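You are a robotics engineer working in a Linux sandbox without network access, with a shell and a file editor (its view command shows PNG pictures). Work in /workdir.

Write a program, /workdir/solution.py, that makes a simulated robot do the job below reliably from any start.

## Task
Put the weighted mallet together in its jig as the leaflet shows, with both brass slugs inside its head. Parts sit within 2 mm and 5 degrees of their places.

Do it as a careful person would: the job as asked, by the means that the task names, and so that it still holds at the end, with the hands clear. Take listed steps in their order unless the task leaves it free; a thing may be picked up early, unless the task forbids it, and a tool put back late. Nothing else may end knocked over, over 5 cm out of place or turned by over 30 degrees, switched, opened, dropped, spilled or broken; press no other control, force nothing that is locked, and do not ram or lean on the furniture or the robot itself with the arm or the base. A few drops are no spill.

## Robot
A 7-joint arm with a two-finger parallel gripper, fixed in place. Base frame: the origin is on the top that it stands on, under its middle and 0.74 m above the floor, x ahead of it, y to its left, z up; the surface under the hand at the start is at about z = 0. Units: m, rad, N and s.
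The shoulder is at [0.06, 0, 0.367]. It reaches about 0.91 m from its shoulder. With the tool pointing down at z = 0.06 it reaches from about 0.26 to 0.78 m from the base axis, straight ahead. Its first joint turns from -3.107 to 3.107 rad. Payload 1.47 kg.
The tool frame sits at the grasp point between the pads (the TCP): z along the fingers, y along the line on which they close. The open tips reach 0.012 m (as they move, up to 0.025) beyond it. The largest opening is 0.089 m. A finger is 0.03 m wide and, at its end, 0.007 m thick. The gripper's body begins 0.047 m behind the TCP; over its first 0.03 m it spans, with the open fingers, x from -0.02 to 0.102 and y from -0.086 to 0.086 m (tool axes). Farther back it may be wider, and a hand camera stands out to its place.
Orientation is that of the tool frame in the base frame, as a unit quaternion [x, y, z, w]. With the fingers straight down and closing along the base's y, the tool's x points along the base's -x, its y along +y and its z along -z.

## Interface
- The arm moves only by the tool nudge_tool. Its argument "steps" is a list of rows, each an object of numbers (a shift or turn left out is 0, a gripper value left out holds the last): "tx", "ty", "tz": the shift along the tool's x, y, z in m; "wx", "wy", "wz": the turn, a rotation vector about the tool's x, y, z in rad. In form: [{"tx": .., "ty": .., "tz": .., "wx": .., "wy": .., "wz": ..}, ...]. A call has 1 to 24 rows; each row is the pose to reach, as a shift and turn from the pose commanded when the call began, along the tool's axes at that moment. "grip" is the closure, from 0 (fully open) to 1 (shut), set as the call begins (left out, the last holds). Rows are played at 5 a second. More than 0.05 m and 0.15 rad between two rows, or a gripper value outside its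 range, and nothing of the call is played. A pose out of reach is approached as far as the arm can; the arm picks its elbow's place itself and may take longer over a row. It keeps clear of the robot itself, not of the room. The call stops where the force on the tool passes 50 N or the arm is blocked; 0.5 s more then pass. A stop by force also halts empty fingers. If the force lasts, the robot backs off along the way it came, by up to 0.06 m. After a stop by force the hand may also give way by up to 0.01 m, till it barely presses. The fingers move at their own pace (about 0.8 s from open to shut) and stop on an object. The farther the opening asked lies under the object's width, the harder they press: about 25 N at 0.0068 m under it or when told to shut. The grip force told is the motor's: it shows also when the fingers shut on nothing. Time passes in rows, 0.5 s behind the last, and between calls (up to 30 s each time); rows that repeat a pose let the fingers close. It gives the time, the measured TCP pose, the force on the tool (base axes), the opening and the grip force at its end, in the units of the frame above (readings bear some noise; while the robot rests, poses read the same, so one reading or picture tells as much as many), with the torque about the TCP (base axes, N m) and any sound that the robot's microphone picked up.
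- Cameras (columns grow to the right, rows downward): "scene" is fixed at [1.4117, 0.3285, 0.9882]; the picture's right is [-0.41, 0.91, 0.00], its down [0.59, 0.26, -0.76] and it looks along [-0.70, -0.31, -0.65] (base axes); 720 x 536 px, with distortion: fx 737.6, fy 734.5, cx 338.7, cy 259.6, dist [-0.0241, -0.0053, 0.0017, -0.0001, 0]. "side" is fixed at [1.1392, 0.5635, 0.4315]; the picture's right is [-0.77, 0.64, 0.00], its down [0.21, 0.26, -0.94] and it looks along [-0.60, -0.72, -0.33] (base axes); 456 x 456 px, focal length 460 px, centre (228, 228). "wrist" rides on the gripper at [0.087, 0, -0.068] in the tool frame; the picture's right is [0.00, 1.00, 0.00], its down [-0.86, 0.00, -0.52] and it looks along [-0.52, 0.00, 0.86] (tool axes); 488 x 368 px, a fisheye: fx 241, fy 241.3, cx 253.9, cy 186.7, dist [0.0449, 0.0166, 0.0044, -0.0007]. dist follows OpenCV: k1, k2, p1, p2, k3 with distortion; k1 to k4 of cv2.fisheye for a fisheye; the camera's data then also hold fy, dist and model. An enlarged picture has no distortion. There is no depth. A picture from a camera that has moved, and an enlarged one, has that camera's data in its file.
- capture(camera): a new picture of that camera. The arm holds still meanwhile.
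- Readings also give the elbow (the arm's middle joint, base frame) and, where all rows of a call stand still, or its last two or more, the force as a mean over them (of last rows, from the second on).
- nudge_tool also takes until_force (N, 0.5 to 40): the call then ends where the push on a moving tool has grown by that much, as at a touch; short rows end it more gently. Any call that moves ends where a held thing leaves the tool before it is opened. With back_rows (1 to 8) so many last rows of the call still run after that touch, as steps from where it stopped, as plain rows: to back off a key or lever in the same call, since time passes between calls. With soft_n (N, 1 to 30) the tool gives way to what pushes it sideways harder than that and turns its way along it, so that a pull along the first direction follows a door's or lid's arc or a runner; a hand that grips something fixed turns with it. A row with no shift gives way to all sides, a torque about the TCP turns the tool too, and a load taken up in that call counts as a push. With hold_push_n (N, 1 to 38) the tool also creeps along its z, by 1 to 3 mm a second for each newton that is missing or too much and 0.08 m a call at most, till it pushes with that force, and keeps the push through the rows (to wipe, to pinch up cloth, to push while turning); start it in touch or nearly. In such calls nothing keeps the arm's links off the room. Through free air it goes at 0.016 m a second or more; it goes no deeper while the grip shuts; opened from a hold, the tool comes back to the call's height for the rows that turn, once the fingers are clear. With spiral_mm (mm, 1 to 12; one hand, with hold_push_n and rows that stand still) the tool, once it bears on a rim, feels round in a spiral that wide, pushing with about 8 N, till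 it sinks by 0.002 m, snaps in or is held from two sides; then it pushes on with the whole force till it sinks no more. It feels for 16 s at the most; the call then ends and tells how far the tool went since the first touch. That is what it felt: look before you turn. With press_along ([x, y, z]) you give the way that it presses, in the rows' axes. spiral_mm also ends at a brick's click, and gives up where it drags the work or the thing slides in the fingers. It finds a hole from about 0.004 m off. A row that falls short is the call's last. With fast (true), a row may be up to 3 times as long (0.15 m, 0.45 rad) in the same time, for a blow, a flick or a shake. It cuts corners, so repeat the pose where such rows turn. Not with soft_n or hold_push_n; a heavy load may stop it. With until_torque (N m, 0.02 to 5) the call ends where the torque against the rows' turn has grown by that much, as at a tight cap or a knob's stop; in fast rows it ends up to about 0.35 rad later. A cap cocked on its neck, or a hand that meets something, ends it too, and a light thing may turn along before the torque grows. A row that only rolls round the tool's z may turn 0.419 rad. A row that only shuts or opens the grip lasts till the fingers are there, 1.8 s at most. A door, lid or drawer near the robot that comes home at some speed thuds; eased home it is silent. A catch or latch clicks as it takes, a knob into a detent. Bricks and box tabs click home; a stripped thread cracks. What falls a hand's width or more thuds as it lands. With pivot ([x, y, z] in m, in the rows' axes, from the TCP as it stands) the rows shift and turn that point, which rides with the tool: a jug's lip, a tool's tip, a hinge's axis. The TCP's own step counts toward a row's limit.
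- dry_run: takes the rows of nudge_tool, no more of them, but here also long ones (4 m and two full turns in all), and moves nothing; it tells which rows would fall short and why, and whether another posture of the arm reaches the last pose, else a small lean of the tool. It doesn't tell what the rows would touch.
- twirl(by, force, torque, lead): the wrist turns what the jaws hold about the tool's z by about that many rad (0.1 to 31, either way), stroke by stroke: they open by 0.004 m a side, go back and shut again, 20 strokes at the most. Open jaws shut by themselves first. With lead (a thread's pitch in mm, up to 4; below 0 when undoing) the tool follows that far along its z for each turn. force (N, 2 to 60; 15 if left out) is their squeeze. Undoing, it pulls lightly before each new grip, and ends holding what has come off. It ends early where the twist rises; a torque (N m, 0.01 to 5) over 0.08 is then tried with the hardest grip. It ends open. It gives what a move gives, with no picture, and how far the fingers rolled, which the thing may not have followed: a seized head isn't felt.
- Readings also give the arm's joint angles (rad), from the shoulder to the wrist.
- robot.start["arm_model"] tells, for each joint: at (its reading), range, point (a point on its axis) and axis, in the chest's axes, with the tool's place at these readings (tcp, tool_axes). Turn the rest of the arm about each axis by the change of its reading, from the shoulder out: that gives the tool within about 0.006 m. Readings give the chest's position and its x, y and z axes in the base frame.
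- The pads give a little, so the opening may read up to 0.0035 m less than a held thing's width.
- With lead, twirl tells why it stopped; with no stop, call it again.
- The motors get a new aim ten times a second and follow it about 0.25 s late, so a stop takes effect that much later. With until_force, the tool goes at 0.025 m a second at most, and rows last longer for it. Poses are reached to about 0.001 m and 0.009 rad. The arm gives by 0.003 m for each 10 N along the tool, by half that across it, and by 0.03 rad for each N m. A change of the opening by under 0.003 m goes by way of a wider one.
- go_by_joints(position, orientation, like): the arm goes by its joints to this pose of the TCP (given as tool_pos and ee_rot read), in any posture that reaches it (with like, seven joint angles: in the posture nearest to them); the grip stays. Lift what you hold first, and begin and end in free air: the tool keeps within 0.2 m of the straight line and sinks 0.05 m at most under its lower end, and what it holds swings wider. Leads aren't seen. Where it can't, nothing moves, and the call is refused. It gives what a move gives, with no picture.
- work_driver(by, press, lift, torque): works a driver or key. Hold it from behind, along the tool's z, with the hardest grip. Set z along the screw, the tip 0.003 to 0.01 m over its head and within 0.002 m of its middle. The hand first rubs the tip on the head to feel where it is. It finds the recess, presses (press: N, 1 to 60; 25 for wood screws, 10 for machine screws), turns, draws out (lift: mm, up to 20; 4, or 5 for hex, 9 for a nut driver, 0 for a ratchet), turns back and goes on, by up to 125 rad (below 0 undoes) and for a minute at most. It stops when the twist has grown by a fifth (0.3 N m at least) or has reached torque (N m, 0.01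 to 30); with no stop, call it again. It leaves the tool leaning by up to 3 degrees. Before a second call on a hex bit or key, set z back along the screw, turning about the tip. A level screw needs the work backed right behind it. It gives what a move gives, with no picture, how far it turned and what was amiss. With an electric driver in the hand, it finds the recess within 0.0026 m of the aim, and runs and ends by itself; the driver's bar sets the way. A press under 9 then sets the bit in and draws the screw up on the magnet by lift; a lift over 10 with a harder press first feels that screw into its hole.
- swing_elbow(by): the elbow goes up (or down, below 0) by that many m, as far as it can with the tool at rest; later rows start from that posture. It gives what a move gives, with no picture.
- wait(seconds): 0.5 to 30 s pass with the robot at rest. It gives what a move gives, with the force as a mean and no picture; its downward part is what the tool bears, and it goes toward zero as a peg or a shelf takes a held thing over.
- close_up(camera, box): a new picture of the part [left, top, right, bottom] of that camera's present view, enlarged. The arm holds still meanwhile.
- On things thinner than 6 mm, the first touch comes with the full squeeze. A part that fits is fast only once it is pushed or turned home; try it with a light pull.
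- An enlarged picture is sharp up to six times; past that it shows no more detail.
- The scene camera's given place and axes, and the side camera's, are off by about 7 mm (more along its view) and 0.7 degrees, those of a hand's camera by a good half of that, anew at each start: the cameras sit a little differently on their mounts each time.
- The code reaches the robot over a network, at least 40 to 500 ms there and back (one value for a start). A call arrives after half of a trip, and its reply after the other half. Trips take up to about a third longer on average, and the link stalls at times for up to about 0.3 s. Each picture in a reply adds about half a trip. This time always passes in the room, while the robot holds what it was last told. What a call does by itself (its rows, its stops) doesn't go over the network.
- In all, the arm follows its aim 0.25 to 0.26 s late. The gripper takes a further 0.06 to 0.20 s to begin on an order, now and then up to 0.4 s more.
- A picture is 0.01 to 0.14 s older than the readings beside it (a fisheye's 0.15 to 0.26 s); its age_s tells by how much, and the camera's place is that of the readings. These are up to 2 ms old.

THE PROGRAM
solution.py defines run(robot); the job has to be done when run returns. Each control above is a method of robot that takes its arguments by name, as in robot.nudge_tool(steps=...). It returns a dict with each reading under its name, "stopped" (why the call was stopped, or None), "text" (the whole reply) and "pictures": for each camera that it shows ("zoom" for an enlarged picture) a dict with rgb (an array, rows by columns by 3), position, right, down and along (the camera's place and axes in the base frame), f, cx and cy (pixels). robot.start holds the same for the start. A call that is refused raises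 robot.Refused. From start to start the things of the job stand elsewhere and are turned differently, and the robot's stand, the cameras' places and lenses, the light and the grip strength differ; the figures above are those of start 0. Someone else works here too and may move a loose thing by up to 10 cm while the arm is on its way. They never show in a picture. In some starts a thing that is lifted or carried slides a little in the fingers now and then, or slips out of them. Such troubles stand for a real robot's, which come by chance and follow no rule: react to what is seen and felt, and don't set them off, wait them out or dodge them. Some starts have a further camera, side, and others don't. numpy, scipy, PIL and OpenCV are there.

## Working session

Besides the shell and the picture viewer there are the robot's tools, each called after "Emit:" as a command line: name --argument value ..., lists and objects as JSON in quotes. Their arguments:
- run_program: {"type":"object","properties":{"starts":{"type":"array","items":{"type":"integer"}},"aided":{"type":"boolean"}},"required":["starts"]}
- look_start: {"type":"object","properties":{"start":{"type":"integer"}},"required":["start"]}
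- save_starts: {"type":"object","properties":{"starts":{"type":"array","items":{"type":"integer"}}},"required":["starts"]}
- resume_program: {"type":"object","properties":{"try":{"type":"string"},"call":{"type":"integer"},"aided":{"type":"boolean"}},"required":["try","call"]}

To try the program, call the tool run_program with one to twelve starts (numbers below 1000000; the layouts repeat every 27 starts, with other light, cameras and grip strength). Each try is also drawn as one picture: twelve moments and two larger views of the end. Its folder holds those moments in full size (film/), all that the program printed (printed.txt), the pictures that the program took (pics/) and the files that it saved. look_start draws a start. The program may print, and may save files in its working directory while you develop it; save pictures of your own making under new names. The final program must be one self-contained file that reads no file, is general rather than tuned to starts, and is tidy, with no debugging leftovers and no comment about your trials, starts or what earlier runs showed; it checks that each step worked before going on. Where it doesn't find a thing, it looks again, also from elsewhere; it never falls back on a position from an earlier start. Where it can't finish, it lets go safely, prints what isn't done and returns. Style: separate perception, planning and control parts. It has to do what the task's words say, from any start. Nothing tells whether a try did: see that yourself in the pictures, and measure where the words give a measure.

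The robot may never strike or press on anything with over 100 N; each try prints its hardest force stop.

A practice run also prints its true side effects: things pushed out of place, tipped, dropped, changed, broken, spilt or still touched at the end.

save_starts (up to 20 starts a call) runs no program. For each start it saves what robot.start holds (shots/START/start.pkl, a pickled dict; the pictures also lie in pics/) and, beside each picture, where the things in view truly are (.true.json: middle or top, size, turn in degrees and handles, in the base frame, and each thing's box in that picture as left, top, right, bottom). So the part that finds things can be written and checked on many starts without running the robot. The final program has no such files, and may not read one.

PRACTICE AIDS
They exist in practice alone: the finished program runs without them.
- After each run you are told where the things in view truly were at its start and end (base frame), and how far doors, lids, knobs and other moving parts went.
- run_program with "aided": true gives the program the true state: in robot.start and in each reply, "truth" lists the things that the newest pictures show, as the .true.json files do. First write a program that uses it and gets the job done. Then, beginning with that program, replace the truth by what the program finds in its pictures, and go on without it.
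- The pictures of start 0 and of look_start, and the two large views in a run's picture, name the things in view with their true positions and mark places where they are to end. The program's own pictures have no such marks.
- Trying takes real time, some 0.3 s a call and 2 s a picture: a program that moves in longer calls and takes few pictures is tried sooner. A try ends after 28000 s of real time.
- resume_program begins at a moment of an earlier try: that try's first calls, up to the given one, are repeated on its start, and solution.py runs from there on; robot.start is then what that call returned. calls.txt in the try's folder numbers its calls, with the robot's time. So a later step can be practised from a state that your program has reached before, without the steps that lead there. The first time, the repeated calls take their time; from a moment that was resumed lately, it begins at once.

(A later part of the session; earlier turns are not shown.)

Emit:
run_program --starts '[1020,1021,1022,1023,1024,1025,1019,1028,1029,1030,1031,1034]' --aided false

```text
start 1020: the program ran to its end; ended at 569 s after 393 calls; force stops 0; side effects: none; picture: runs/058_start1020/film.png
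truly, at the start (base frame, m): mallet cheek middle [0.399, 0.421, 0.008], turned -54.0 degrees; mallet cheek middle [0.859, 0.222, 0.008], turned -127.0 degrees; mallet core middle [0.732, 0.393, 0.012], turned -28.0 degrees; brass slug middle [0.351, 0.096, 0.012], turned -17.0 degrees; mallet core middle [0.712, 0.237, 0.012], turned 113.0 degrees; brass slug middle [0.46, 0.092, 0.012], turned 122.0 degrees; maple dowel middle [0.198, 0.313, 0.033], turned 141.0 degrees; maple dowel middle [0.165, 0.339, 0.033], turned 141.0 degrees; maple dowel middle [0.132, 0.365, 0.033], turned 141.0 degrees; maple dowel middle [0.099, 0.392, 0.033], turned 141.0 degrees; mallet handle middle [0.765, 0.053, 0.012], turned -151.0 degrees; mallet leaflet middle [0.389, -0.081, 0.133], turned 170.0 degrees
truly, at the end (base frame, m): mallet cheek middle [0.52, 0.225, 0.02], turned 0.0 degrees; mallet cheek middle [0.52, 0.225, 0.06], turned -180.0 degrees; mallet core middle [0.52, 0.186, 0.04], turned 0.0 degrees; brass slug middle [0.521, 0.186, 0.04], turned -8.0 degrees; mallet core middle [0.52, 0.264, 0.04], turned -180.0 degrees; brass slug middle [0.52, 0.264, 0.04], turned 143.0 degrees; maple dowel middle [0.538, 0.264, 0.04], turned 102.0 degrees; maple dowel middle [0.501, 0.264, 0.04], turned 102.0 degrees; maple dowel middle [0.539, 0.186, 0.04], turned 79.0 degrees; maple dowel middle [0.502, 0.186, 0.04], turned 78.0 degrees; mallet handle middle [0.419, 0.225, 0.04], turned 180.0 degrees
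The mallet is put together.

start 1021: the program ran to its end; ended at 631 s after 438 calls; force stops 0; side effects: none; picture: runs/058_start1021/film.png
truly, at the start (base frame, m): mallet cheek middle [0.389, -0.431, 0.008], turned -5.0 degrees; mallet cheek middle [0.432, -0.688, 0.008], turned -105.0 degrees; mallet core middle [0.296, -0.765, 0.012], turned -111.0 degrees; brass slug middle [0.064, -0.259, 0.012], turned 114.0 degrees; mallet core middle [0.308, -0.495, 0.012], turned 74.0 degrees; brass slug middle [0.311, -0.047, 0.012], turned -123.0 degrees; maple dowel middle [0.24, -0.004, 0.033], turned 82.0 degrees; maple dowel middle [0.246, 0.038, 0.033], turned 82.0 degrees; maple dowel middle [0.251, 0.079, 0.033], turned 82.0 degrees; maple dowel middle [0.257, 0.121, 0.033], turned 82.0 degrees; mallet handle middle [0.142, -0.602, 0.012], turned 55.0 degrees; mallet leaflet middle [-0.08, -0.376, 0.133], turned 92.0 degrees
truly, at the end (base frame, m): mallet cheek middle [0.225, -0.37, 0.02], turned -90.0 degrees; mallet cheek middle [0.225, -0.37, 0.06], turned 90.0 degrees; mallet core middle [0.187, -0.37, 0.04], turned 90.0 degrees; brass slug middle [0.264, -0.37, 0.04], turned 116.0 degrees; mallet core middle [0.264, -0.37, 0.04], turned 90.0 degrees; brass slug middle [0.186, -0.371, 0.04], turned 172.0 degrees; maple dowel middle [0.264, -0.389, 0.04], turned 78.0 degrees; maple dowel middle [0.264, -0.352, 0.04], turned 56.0 degrees; maple dowel middle [0.186, -0.389, 0.04], turned 33.0 degrees; maple dowel middle [0.187, -0.352, 0.04], turned 36.0 degrees; mallet handle middle [0.225, -0.269, 0.04], turned 90.0 degrees
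handle: the handle has left the fingers
handle: the handle has left the fingers
The mallet is put together.

start 1022: the program ran to its end; ended at 536 s after 348 calls; force stops 0; side effects: none; picture: runs/058_start1022/film.png
truly, at the start (base frame, m): mallet cheek middle [0.437, 0.051, 0.008], turned -139.0 degrees; mallet cheek middle [0.694, 0.051, 0.008], turned -68.0 degrees; mallet core middle [0.718, -0.129, 0.012], turned 104.0 degrees; brass slug middle [0.162, 0.0, 0.012], turned -99.0 degrees; mallet core middle [0.849, -0.156, 0.012], turned -101.0 degrees; brass slug middle [0.284, -0.31, 0.012], turned 65.0 degrees; maple dowel middle [0.154, -0.216, 0.033], turned -168.0 degrees; maple dowel middle [0.113, -0.225, 0.033], turned -168.0 degrees; maple dowel middle [0.072, -0.234, 0.033], turned -168.0 degrees; maple dowel middle [0.031, -0.243, 0.033], turned -168.0 degrees; mallet handle middle [0.783, -0.306, 0.012], turned -173.0 degrees; mallet leaflet middle [0.398, -0.492, 0.133], turned 171.0 degrees; dowel rack middle [0.093, -0.23, 0.011], turned -168.0 degrees
truly, at the end (base frame, m): mallet cheek middle [0.52, -0.175, 0.02], turned -180.0 degrees; mallet cheek middle [0.52, -0.175, 0.06], turned -180.0 degrees; mallet core middle [0.52, -0.136, 0.04], turned -180.0 degrees; brass slug middle [0.52, -0.214, 0.04], turned 95.0 degrees; mallet core middle [0.521, -0.213, 0.04], turned 0.0 degrees; brass slug middle [0.52, -0.136, 0.04], turned 106.0 degrees; maple dowel middle [0.539, -0.136, 0.04], turned 124.0 degrees; maple dowel middle [0.502, -0.136, 0.04], turned 147.0 degrees; maple dowel middle [0.539, -0.213, 0.04], turned 90.0 degrees; maple dowel middle [0.502, -0.214, 0.04], turned 147.0 degrees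; mallet handle middle [0.419, -0.175, 0.04], turned 180.0 degrees; mallet leaflet middle [0.398, -0.492, 0.133], turned 171.0 degrees
The mallet is put together.

start 1023: the program ran to its end; ended at 553 s after 339 calls; force stops 0; side effects: none; picture: runs/058_start1023/film.png
truly, at the start (base frame, m): mallet cheek middle [0.544, 0.284, 0.008], turned 43.0 degrees; mallet cheek middle [0.511, 0.49, 0.008], turned -30.0 degrees; mallet core middle [0.666, 0.472, 0.012], turned -135.0 degrees; brass slug middle [0.493, -0.056, 0.012], turned 65.0 degrees; mallet core middle [0.63, 0.372, 0.012], turned 92.0 degrees; brass slug middle [0.159, 0.063, 0.012], turned -167.0 degrees; maple dowel middle [0.216, -0.04, 0.033], turned -104.0 degrees; maple dowel middle [0.206, -0.08, 0.033], turned -104.0 degrees; maple dowel middle [0.196, -0.121, 0.033], turned -104.0 degrees; maple dowel middle [0.186, -0.162, 0.033], turned -104.0 degrees; mallet handle middle [0.78, 0.316, 0.012], turned 68.0 degrees; mallet leaflet middle [0.724, -0.085, 0.133], turned -137.0 degrees; dowel rack middle [0.201, -0.101, 0.011], turned -104.0 degrees
truly, at the end (base frame, m): mallet cheek middle [0.492, 0.173, 0.02], turned 45.0 degrees; mallet cheek middle [0.491, 0.173, 0.06], turned -135.0 degrees; mallet core middle [0.519, 0.146, 0.04], turned 45.0 degrees; brass slug middle [0.464, 0.201, 0.04], turned 101.0 degrees; mallet core middle [0.464, 0.201, 0.04], turned 45.0 degrees; brass slug middle [0.519, 0.146, 0.04], turned -136.0 degrees; maple dowel middle [0.477, 0.214, 0.04], turned -147.0 degrees; maple dowel middle [0.451, 0.187, 0.04], turned -56.0 degrees; maple dowel middle [0.532, 0.159, 0.04], turned -169.0 degrees; maple dowel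 middle [0.506, 0.133, 0.04], turned -79.0 degrees; mallet handle middle [0.42, 0.101, 0.04], turned -135.0 degrees; mallet leaflet middle [0.724, -0.085, 0.133], turned -137.0 degrees
The mallet is put together.

start 1024: the program ran to its end; ended at 536 s after 354 calls; force stops 0; side effects: none; picture: runs/058_start1024/film.png
truly, at the start (base frame, m): mallet cheek middle [0.811, 0.302, 0.008], turned -126.0 degrees; mallet cheek middle [0.728, 0.118, 0.008], turned 149.0 degrees; mallet core middle [0.557, 0.274, 0.012], turned 104.0 degrees; brass slug middle [0.082, 0.253, 0.012], turned 117.0 degrees; mallet core middle [0.868, 0.131, 0.012], turned 159.0 degrees; brass slug middle [0.193, 0.152, 0.012], turned 127.0 degrees; maple dowel middle [0.292, 0.288, 0.033], turned 177.0 degrees; maple dowel middle [0.25, 0.291, 0.033], turned 177.0 degrees; maple dowel middle [0.208, 0.293, 0.033], turned 177.0 degrees; maple dowel middle [0.166, 0.295, 0.033], turned 177.0 degrees; mallet handle middle [0.774, -0.066, 0.012], turned -160.0 degrees; mallet leaflet middle [0.372, -0.19, 0.133], turned -179.0 degrees
truly, at the end (base frame, m): mallet cheek middle [0.519, 0.125, 0.06], turned -180.0 degrees; mallet cheek middle [0.52, 0.125, 0.02], turned -180.0 degrees; mallet core middle [0.52, 0.164, 0.04], turned -179.0 degrees; mallet core middle [0.52, 0.086, 0.04], turned 0.0 degrees; brass slug middle [0.519, 0.163, 0.04], turned 79.0 degrees; maple dowel middle [0.538, 0.164, 0.04], turned 147.0 degrees; maple dowel middle [0.501, 0.163, 0.04], turned 175.0 degrees; maple dowel middle [0.539, 0.086, 0.04], turned 146.0 degrees; maple dowel middle [0.502, 0.086, 0.04], turned 146.0 degrees; mallet handle middle [0.419, 0.125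, 0.04], turned -180.0 degrees; dowel rack middle [0.228, 0.292, 0.011], turned 177.0 degrees
The mallet is put together.

start 1025: the program ran to its end; ended at 467 s after 347 calls; force stops 0; side effects: none; picture: runs/058_start1025/film.png
truly, at the start (base frame, m): mallet cheek middle [0.591, -0.204, 0.008], turned -169.0 degrees; mallet cheek middle [0.81, -0.094, 0.008], turned 114.0 degrees; mallet core middle [0.572, -0.022, 0.012], turned -4.0 degrees; brass slug middle [0.463, -0.08, 0.012], turned -45.0 degrees; mallet core middle [0.544, -0.373, 0.012], turned 68.0 degrees; brass slug middle [0.253, -0.036, 0.012], turned 122.0 degrees; maple dowel middle [0.114, -0.214, 0.033], turned -149.0 degrees; maple dowel middle [0.078, -0.235, 0.033], turned -149.0 degrees; maple dowel middle [0.042, -0.257, 0.033], turned -149.0 degrees; maple dowel middle [0.006, -0.279, 0.033], turned -149.0 degrees; mallet handle middle [0.795, -0.257, 0.012], turned 171.0 degrees
truly, at the end (base frame, m): mallet cheek middle [0.47, -0.225, 0.02], turned -180.0 degrees; mallet cheek middle [0.47, -0.225, 0.06], turned -180.0 degrees; mallet core middle [0.47, -0.263, 0.04], turned 0.0 degrees; brass slug middle [0.47, -0.186, 0.04], turned -52.0 degrees; mallet core middle [0.47, -0.186, 0.04], turned 1.0 degrees; brass slug middle [0.471, -0.264, 0.04], turned 141.0 degrees; maple dowel middle [0.488, -0.186, 0.04], turned -33.0 degrees; maple dowel middle [0.452, -0.186, 0.04], turned -169.0 degrees; maple dowel middle [0.489, -0.263, 0.04], turned 146.0 degrees; maple dowel middle [0.452, -0.263, 0.04], turned 146.0 degrees; mallet handle middle [0.369, -0.225, 0.04], turned 180.0 degrees; mallet leaflet middle [0.442, -0.561, 0.133],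 turned 178.0 degrees
The mallet is put together.

start 1019: the program ran to its end; ended at 490 s after 343 calls; force stops 0; side effects: none; picture: runs/058_start1019/film.png
truly, at the start (base frame, m): mallet cheek middle [0.151, -0.398, 0.008], turned 34.0 degrees; mallet cheek middle [0.296, -0.675, 0.008], turned 45.0 degrees; mallet core middle [0.466, -0.363, 0.012], turned -80.0 degrees; brass slug middle [0.462, -0.154, 0.012], turned 30.0 degrees; mallet core middle [0.429, -0.633, 0.012], turned 113.0 degrees; brass slug middle [0.394, -0.127, 0.012], turned 177.0 degrees; maple dowel middle [0.285, 0.001, 0.033], turned 86.0 degrees; maple dowel middle [0.288, 0.043, 0.033], turned 86.0 degrees; maple dowel middle [0.291, 0.085, 0.033], turned 86.0 degrees; maple dowel middle [0.294, 0.127, 0.033], turned 86.0 degrees; mallet handle middle [0.412, -0.483, 0.012], turned -4.0 degrees; dowel rack middle [0.29, 0.064, 0.011], turned 86.0 degrees
truly, at the end (base frame, m): mallet cheek middle [0.274, -0.32, 0.02], turned 90.0 degrees; mallet cheek middle [0.275, -0.319, 0.06], turned -90.0 degrees; mallet core middle [0.313, -0.32, 0.04], turned -90.0 degrees; brass slug middle [0.236, -0.32, 0.04], turned -9.0 degrees; mallet core middle [0.236, -0.32, 0.04], turned -90.0 degrees; brass slug middle [0.313, -0.321, 0.04], turned 146.0 degrees; maple dowel middle [0.313, -0.339, 0.04], turned 101.0 degrees; maple dowel middle [0.313, -0.302, 0.04], turned 78.0 degrees; maple dowel middle [0.236, -0.338, 0.04], turned 56.0 degrees; maple dowel middle [0.236, -0.301, 0.04], turned 33.0 degrees; mallet handle middle [0.274, -0.218, 0.04], turned 90.0 degrees; mallet leaflet middle [-0.044, -0.36, 0.133], turned 85.0 degrees
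The mallet is put together.

start 1028: the program ran to its end; ended at 966 s after 502 calls; force stops 0; side effects: none; picture: runs/058_start1028/film.png
truly, at the start (base frame, m): mallet cheek middle [0.733, -0.176, 0.008], turned -33.0 degrees; mallet cheek middle [0.778, -0.356, 0.008], turned 18.0 degrees; mallet core middle [0.737, -0.456, 0.012], turned 151.0 degrees; brass slug middle [0.585, 0.015, 0.012], turned 79.0 degrees; mallet core middle [0.633, -0.333, 0.012], turned 61.0 degrees; brass slug middle [0.233, 0.272, 0.012], turned 13.0 degrees; maple dowel middle [0.448, 0.11, 0.033], turned 141.0 degrees; maple dowel middle [0.415, 0.136, 0.033], turned 141.0 degrees; maple dowel middle [0.383, 0.162, 0.033], turned 141.0 degrees; maple dowel middle [0.35, 0.189, 0.033], turned 141.0 degrees; mallet handle middle [0.591, -0.466, 0.012], turned 124.0 degrees; dowel rack middle [0.399, 0.149, 0.011], turned 141.0 degrees
truly, at the end (base frame, m): mallet cheek middle [0.527, -0.208, 0.02], turned -45.0 degrees; mallet cheek middle [0.527, -0.208, 0.06], turned -45.0 degrees; mallet core middle [0.5, -0.236, 0.04], turned -45.0 degrees; brass slug middle [0.499, -0.236, 0.04], turned 119.0 degrees; mallet core middle [0.555, -0.181, 0.04], turned 135.0 degrees; brass slug middle [0.555, -0.181, 0.04], turned -52.0 degrees; maple dowel middle [0.568, -0.194, 0.04], turned 101.0 degrees; maple dowel middle [0.541, -0.168, 0.04], turned 124.0 degrees; maple dowel middle [0.513, -0.249, 0.04], turned 95.0 degrees; maple dowel middle [0.487, -0.222, 0.04], turned 96.0 degrees; mallet handle middle [0.456, -0.137, 0.04], turned 135.0 degrees; dowel rack middle [0.401, 0.146, 0.011], turned 141.0 degrees
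rear right dowel: the dowel has left the fingers
rear right dowel: the arm was stopped (the held thing left the tool; the commanded pose is now the measured one)
right slug: the slug has left the fingers
right slug: the arm was stopped (the held thing left the tool; the commanded pose is now the measured one)
right slug: the fingers did not close on the slug
left slug: the slug has left the fingers
left slug: the arm was stopped (the held thing left the tool; the commanded pose is now the measured one)
The mallet is put together.

start 1029: the program ran to its end; ended at 603 s after 405 calls; force stops 0; side effects: none; picture: runs/058_start1029/film.png
truly, at the start (base frame, m): mallet cheek middle [0.521, -0.232, 0.008], turned 143.0 degrees; mallet cheek middle [0.736, -0.133, 0.008], turned 126.0 degrees; mallet core middle [0.597, -0.346, 0.012], turned -12.0 degrees; brass slug middle [0.164, -0.001, 0.012], turned 23.0 degrees; mallet core middle [0.601, -0.069, 0.012], turned 143.0 degrees; brass slug middle [0.239, 0.099, 0.012], turned 137.0 degrees; maple dowel middle [0.28, 0.187, 0.033], turned 102.0 degrees; maple dowel middle [0.271, 0.228, 0.033], turned 102.0 degrees; maple dowel middle [0.262, 0.269, 0.033], turned 102.0 degrees; maple dowel middle [0.253, 0.31, 0.033], turned 102.0 degrees; mallet handle middle [0.721, -0.434, 0.012], turned 52.0 degrees; mallet leaflet middle [0.335, -0.345, 0.133], turned 132.0 degrees
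truly, at the end (base frame, m): mallet cheek middle [0.456, -0.137, 0.06], turned 135.0 degrees; mallet cheek middle [0.456, -0.138, 0.02], turned 135.0 degrees; mallet core middle [0.429, -0.165, 0.04], turned -45.0 degrees; brass slug middle [0.429, -0.165, 0.04], turned 12.0 degrees; mallet core middle [0.484, -0.11, 0.04], turned 135.0 degrees; brass slug middle [0.483, -0.11, 0.04], turned 55.0 degrees; maple dowel middle [0.496, -0.123, 0.04], turned 43.0 degrees; maple dowel middle [0.47, -0.097, 0.04], turned 55.0 degrees; maple dowel middle [0.442, -0.178, 0.04], turned 34.0 degrees; maple dowel middle [0.416, -0.152, 0.04], turned 12.0 degrees; mallet handle middle [0.385, -0.066, 0.04], turned 135.0 degrees; mallet leaflet middle [0.335, -0.345, 0.133], turned 132.0 degrees
lower cheek: the fingers met something on their way to the cheek
The mallet is put together.

start 1030: the program ran to its end; ended at 523 s after 357 calls; force stops 0; side effects: none; picture: runs/058_start1030/film.png
truly, at the start (base frame, m): mallet cheek middle [0.262, -0.207, 0.008], turned 40.0 degrees; mallet cheek middle [0.573, -0.321, 0.008], turned 26.0 degrees; mallet core middle [0.791, -0.358, 0.012], turned -10.0 degrees; brass slug middle [0.395, 0.143, 0.012], turned -28.0 degrees; mallet core middle [0.678, -0.148, 0.012], turned 57.0 degrees; brass slug middle [0.23, 0.022, 0.012], turned 30.0 degrees; maple dowel middle [0.246, 0.095, 0.033], turned 139.0 degrees; maple dowel middle [0.214, 0.123, 0.033], turned 139.0 degrees; maple dowel middle [0.182, 0.151, 0.033], turned 139.0 degrees; maple dowel middle [0.151, 0.178, 0.033], turned 139.0 degrees; mallet handle middle [0.561, -0.499, 0.012], turned 135.0 degrees; dowel rack middle [0.198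, 0.137, 0.011], turned 139.0 degrees
truly, at the end (base frame, m): mallet cheek middle [0.455, -0.208, 0.06], turned 135.0 degrees; mallet cheek middle [0.456, -0.208, 0.02], turned -45.0 degrees; mallet core middle [0.429, -0.236, 0.04], turned 135.0 degrees; brass slug middle [0.429, -0.236, 0.04], turned -84.0 degrees; mallet core middle [0.483, -0.181, 0.04], turned 135.0 degrees; brass slug middle [0.484, -0.181, 0.04], turned 6.0 degrees; maple dowel middle [0.496, -0.194, 0.04], turned 146.0 degrees; maple dowel middle [0.47, -0.168, 0.04], turned 124.0 degrees; maple dowel middle [0.442, -0.249, 0.04], turned 133.0 degrees; maple dowel middle [0.416, -0.223, 0.04], turned 147.0 degrees; mallet handle middle [0.385, -0.137, 0.04], turned 135.0 degrees
The mallet is put together.

start 1031: the simulator could not run this start; take another

start 1034: the program ran to its end; ended at 519 s after 346 calls; force stops 0; side effects: none; picture: runs/058_start1034/film.png
truly, at the start (base frame, m): mallet cheek middle [0.412, 0.394, 0.008], turned 32.0 degrees; mallet cheek middle [0.577, 0.386, 0.008], turned -126.0 degrees; mallet core middle [0.652, 0.477, 0.012], turned -6.0 degrees; brass slug middle [0.26, 0.143, 0.012], turned -34.0 degrees; mallet core middle [0.779, 0.366, 0.012], turned -165.0 degrees; brass slug middle [0.147, 0.082, 0.012], turned -167.0 degrees; maple dowel middle [0.297, -0.127, 0.033], turned -144.0 degrees; maple dowel middle [0.263, -0.151, 0.033], turned -144.0 degrees; maple dowel middle [0.229, -0.176, 0.033], turned -144.0 degrees; maple dowel middle [0.195, -0.2, 0.033], turned -144.0 degrees; mallet handle middle [0.685, 0.134, 0.012], turned 38.0 degrees; mallet leaflet middle [0.694, -0.11, 0.133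], turned -133.0 degrees; dowel rack middle [0.246, -0.163, 0.011], turned -144.0 degrees
truly, at the end (base frame, m): mallet cheek middle [0.492, 0.173, 0.06], turned 45.0 degrees; mallet cheek middle [0.491, 0.174, 0.02], turned -135.0 degrees; mallet core middle [0.465, 0.201, 0.04], turned -135.0 degrees; brass slug middle [0.465, 0.202, 0.04], turned -12.0 degrees; mallet core middle [0.519, 0.146, 0.04], turned 45.0 degrees; brass slug middle [0.519, 0.147, 0.04], turned -107.0 degrees; maple dowel middle [0.478, 0.214, 0.04], turned 168.0 degrees; maple dowel middle [0.451, 0.188, 0.04], turned -146.0 degrees; maple dowel middle [0.532, 0.159, 0.04], turned 167.0 degrees; maple dowel middle [0.506, 0.133, 0.04], turned -170.0 degrees; mallet handle middle [0.42, 0.102, 0.04], turned -135.0 degrees; mallet leaflet middle [0.694, -0.11, 0.133], turned -133.0 degrees
The mallet is put together.
```

```bash
cd /workdir && python3 t_open.py 058; ls runs/058_start1024 runs/058_start1024/pics | head -120; cat runs/058_start1024/printed.txt | tail -50
```

```text
runs/058_start1024:
calls.txt
film
film.png
pics
printed.txt
solution.py

runs/058_start1024/pics:
000_scene.json
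000_scene.png
000_side.json
000_side.png
000_wrist.json
000_wrist.png
005_wrist.json
005_wrist.png
006_zoom.json
006_zoom.png
007_zoom.json
007_zoom.png
008_zoom.json
008_zoom.png
009_zoom.json
009_zoom.png
010_zoom.json
010_zoom.png
011_zoom.json
011_zoom.png
013_zoom.json
013_zoom.png
014_zoom.json
014_zoom.png
019_wrist.json
019_wrist.png
020_zoom.json
020_zoom.png
021_zoom.json
021_zoom.png
022_zoom.json
022_zoom.png
026_wrist.json
026_wrist.png
027_zoom.json
027_zoom.png
028_zoom.json
028_zoom.png
032_wrist.json
032_wrist.png
033_zoom.json
033_zoom.png
037_wrist.json
037_wrist.png
038_zoom.json
038_zoom.png
042_wrist.json
042_wrist.png
043_zoom.json
043_zoom.png
047_wrist.json
047_wrist.png
048_zoom.json
048_zoom.png
054_wrist.json
054_wrist.png
055_zoom.json
055_zoom.png
067_zoom.json
067_zoom.png
068_wrist.json
068_wrist.png
071_zoom.json
071_zoom.png
072_wrist.json
072_wrist.png
076_zoom.json
076_zoom.png
077_wrist.json
077_wrist.png
081_zoom.json
081_zoom.png
082_wrist.json
082_wrist.png
087_wrist.json
087_wrist.png
088_zoom.json
088_zoom.png
093_wrist.json
093_wrist.png
094_zoom.json
094_zoom.png
095_zoom.json
095_zoom.png
114_zoom.json
114_zoom.png
119_wrist.json
119_wrist.png
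120_zoom.json
120_zoom.png
139_zoom.json
139_zoom.png
144_wrist.json
144_wrist.png
145_zoom.json
145_zoom.png
165_zoom.json
165_zoom.png
170_wrist.json
170_wrist.png
171_zoom.json
171_zoom.png
191_zoom.json
191_zoom.png
195_wrist.json
195_wrist.png
196_zoom.json
196_zoom.png
206_zoom.json
206_zoom.png
209_zoom.json
The mallet is put together.
```

```bash
cd /workdir && cat t_open.py; wc -l solution.py; cat build.sh; ls
```

```text
"""Montage: for each try, the last enlarged picture before the upper cheek is fetched."""
import glob, sys, re, cv2, numpy as np, os
dirs = sorted(sum((glob.glob(f'runs/{r}_start*') for r in sys.argv[1:]), []), key=lambda d: (d[5:8], int(d.split('start')[1])))
tiles = []
for d in dirs:
    calls = [l.split()[-1] for l in open(d + '/calls.txt') if l.strip() and l.split()[0].isdigit()]
    zooms = sorted(glob.glob(d + '/pics/*_zoom.png'), key=lambda p: int(os.path.basename(p).split('_')[0]))
    best = None
    for p in zooms[::-1][:40]:
        im = cv2.imread(p).astype(np.float32) + 4
        rg, bg = np.log(im[..., 2] / im[..., 1]), np.log(im[..., 0] / im[..., 1])
        red = np.mean((rg > 0.55) & (im[..., 2] > 60)); wal = np.mean((rg > 0.2) & (rg < 0.45) & (im[..., 2] < 110) & (bg > -0.3))
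        if red > 0.02 and red > 0.5 * wal:
            best = p; break
    im = cv2.imread(best)
    im = cv2.resize(im, (400, 400 * im.shape[0] // im.shape[1]))
    tile = np.zeros((400, 400, 3), np.uint8); tile[:min(400, im.shape[0])] = im[:400]
    cv2.putText(tile, d[5:] + ' ' + os.path.basename(best)[:3], (5, 20), 0, 0.6, (0, 255, 255), 2)
    tiles.append(tile)
while len(tiles) % 3: tiles.append(np.zeros((400, 400, 3), np.uint8))
cv2.imwrite('v/open.png', np.vstack([np.hstack(tiles[k:k + 3]) for k in range(0, len(tiles), 3)]))
2593 solution.py
#!/bin/bash
# build.sh [final]
cd /workdir; python3 - "$1" <<'P'
import glob, sys
s = '\n\n\n'.join(open(f).read().strip('\n') for f in sorted(glob.glob('src/*.py'))) + '\n'
if sys.argv[1] != 'final': s += open('debug.py').read().replace('DROPS = 0.0', 'DROPS = ' + (sys.argv[1] or '0'))
compile(s, 'solution.py', 'exec'); open('solution.py', 'w').write(s); print(s.count('\n'), 'lines')
P

all_src.py
body.py
build.sh
colors.py
dbg_rod.py
debug.py
dev.py
ed.py
exp_dowel.py
exp_dowel2.py
exp_drag.py
exp_head.py
exphead.py
geo.py
lay.py
lint.py
measure.py
mkexp.sh
mkresume.py
mont.py
pics
relog.py
rodcases.pkl
rodheld.pkl
runs
shots
show.sh
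slugcases.pkl
solution.py
src
src_036
src_050
src_052
src_057
start0
sum.sh
t_bias.py
t_blk.py
t_dbg.py
t_dow.py
t_drag.py
t_fal.py
t_fal2.py
t_far.py
t_find.py
t_gap.py
t_h.py
t_h66.py
t_h69.py
t_hb.py
t_held.py
t_herr.py
t_hfit.py
t_hh.py
t_href.py
t_hs.py
t_hv.py
t_m.py
t_mc.py
t_mc2.py
t_misc.py
t_moves.py
t_noise.py
t_open.py
t_plan.py
t_rod.py
t_rod2.py
t_rod3.py
t_rodh.py
t_rodh2.py
t_rodh3.py
t_rodsum.py
t_sl2.py
t_slide.py
t_slug.py
t_slug2.py
t_slug3.py
t_slugs.py
t_tip.py
t_v.py
v
```

View /workdir/v/open.png

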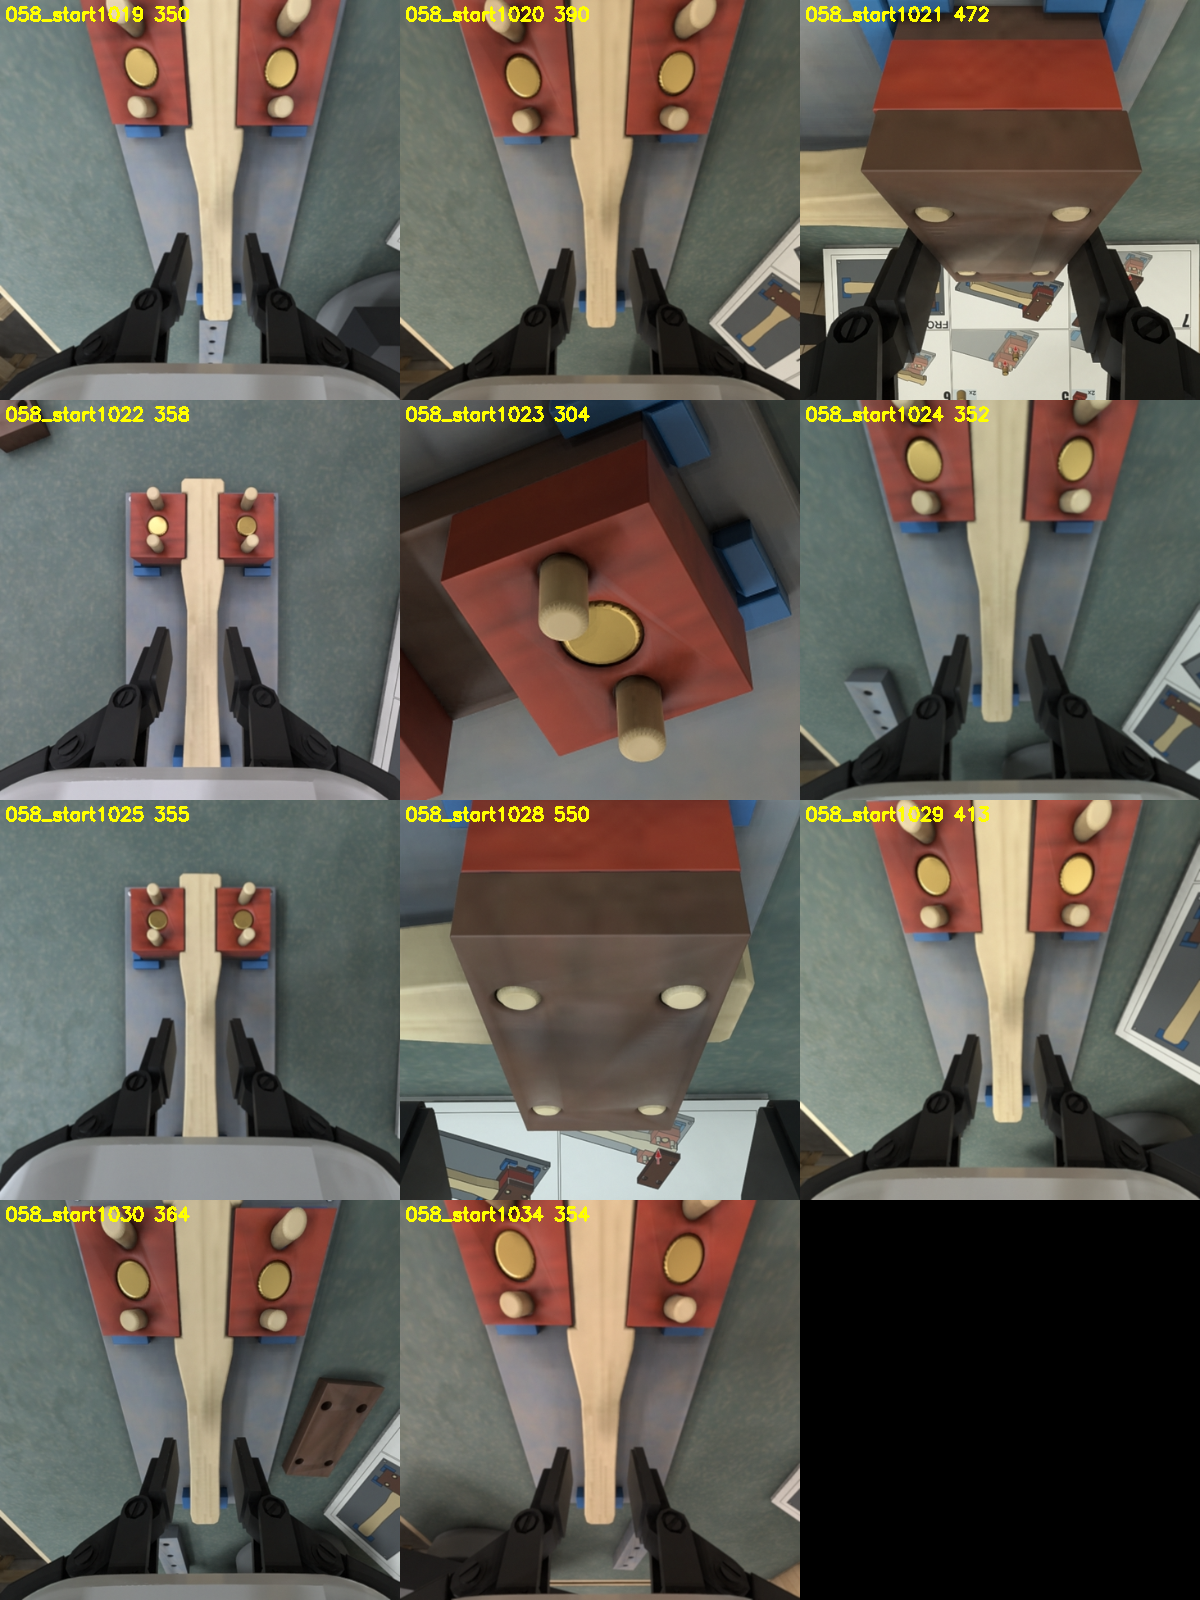

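```bash
cd /workdir && cmp solution.py runs/058_start1024/solution.py && cmp solution.py runs/057_start21/solution.py && echo same; python3 -m py_compile solution.py && echo compiles; grep -nE "open\(|truth|imwrite|pickle|DROPS|debug" solution.py | head; grep -n "^import\|^from" solution.py; for d in runs/057_start* runs/058_start*; do echo "== $d"; cat $d/printed.txt 2>/dev/null; done
```

```text
same
compiles
8:import copy
9:import functools
10:import itertools
11:from contextlib import suppress
12:from dataclasses import dataclass, field, replace
14:import cv2
15:import numpy as np
16:from scipy import ndimage
17:from scipy.optimize import least_squares
18:from scipy.sparse.csgraph import dijkstra
19:from scipy.spatial.transform import Rotation
== runs/057_start137
The mallet is put together.
== runs/057_start21
rear right dowel: the dowel has left the fingers
The mallet is put together.
== runs/057_start25
The mallet is put together.
== runs/058_start1019
The mallet is put together.
== runs/058_start1020
The mallet is put together.
== runs/058_start1021
handle: the handle has left the fingers
handle: the handle has left the fingers
The mallet is put together.
== runs/058_start1022
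The mallet is put together.
== runs/058_start1023
The mallet is put together.
== runs/058_start1024
The mallet is put together.
== runs/058_start1025
The mallet is put together.
== runs/058_start1028
rear right dowel: the dowel has left the fingers
rear right dowel: the arm was stopped (the held thing left the tool; the commanded pose is now the measured one)
right slug: the slug has left the fingers
right slug: the arm was stopped (the held thing left the tool; the commanded pose is now the measured one)
right slug: the fingers did not close on the slug
left slug: the slug has left the fingers
left slug: the arm was stopped (the held thing left the tool; the commanded pose is now the measured one)
The mallet is put together.
== runs/058_start1029
lower cheek: the fingers met something on their way to the cheek
The mallet is put together.
== runs/058_start1030
The mallet is put together.
== runs/058_start1034
The mallet is put together.
```

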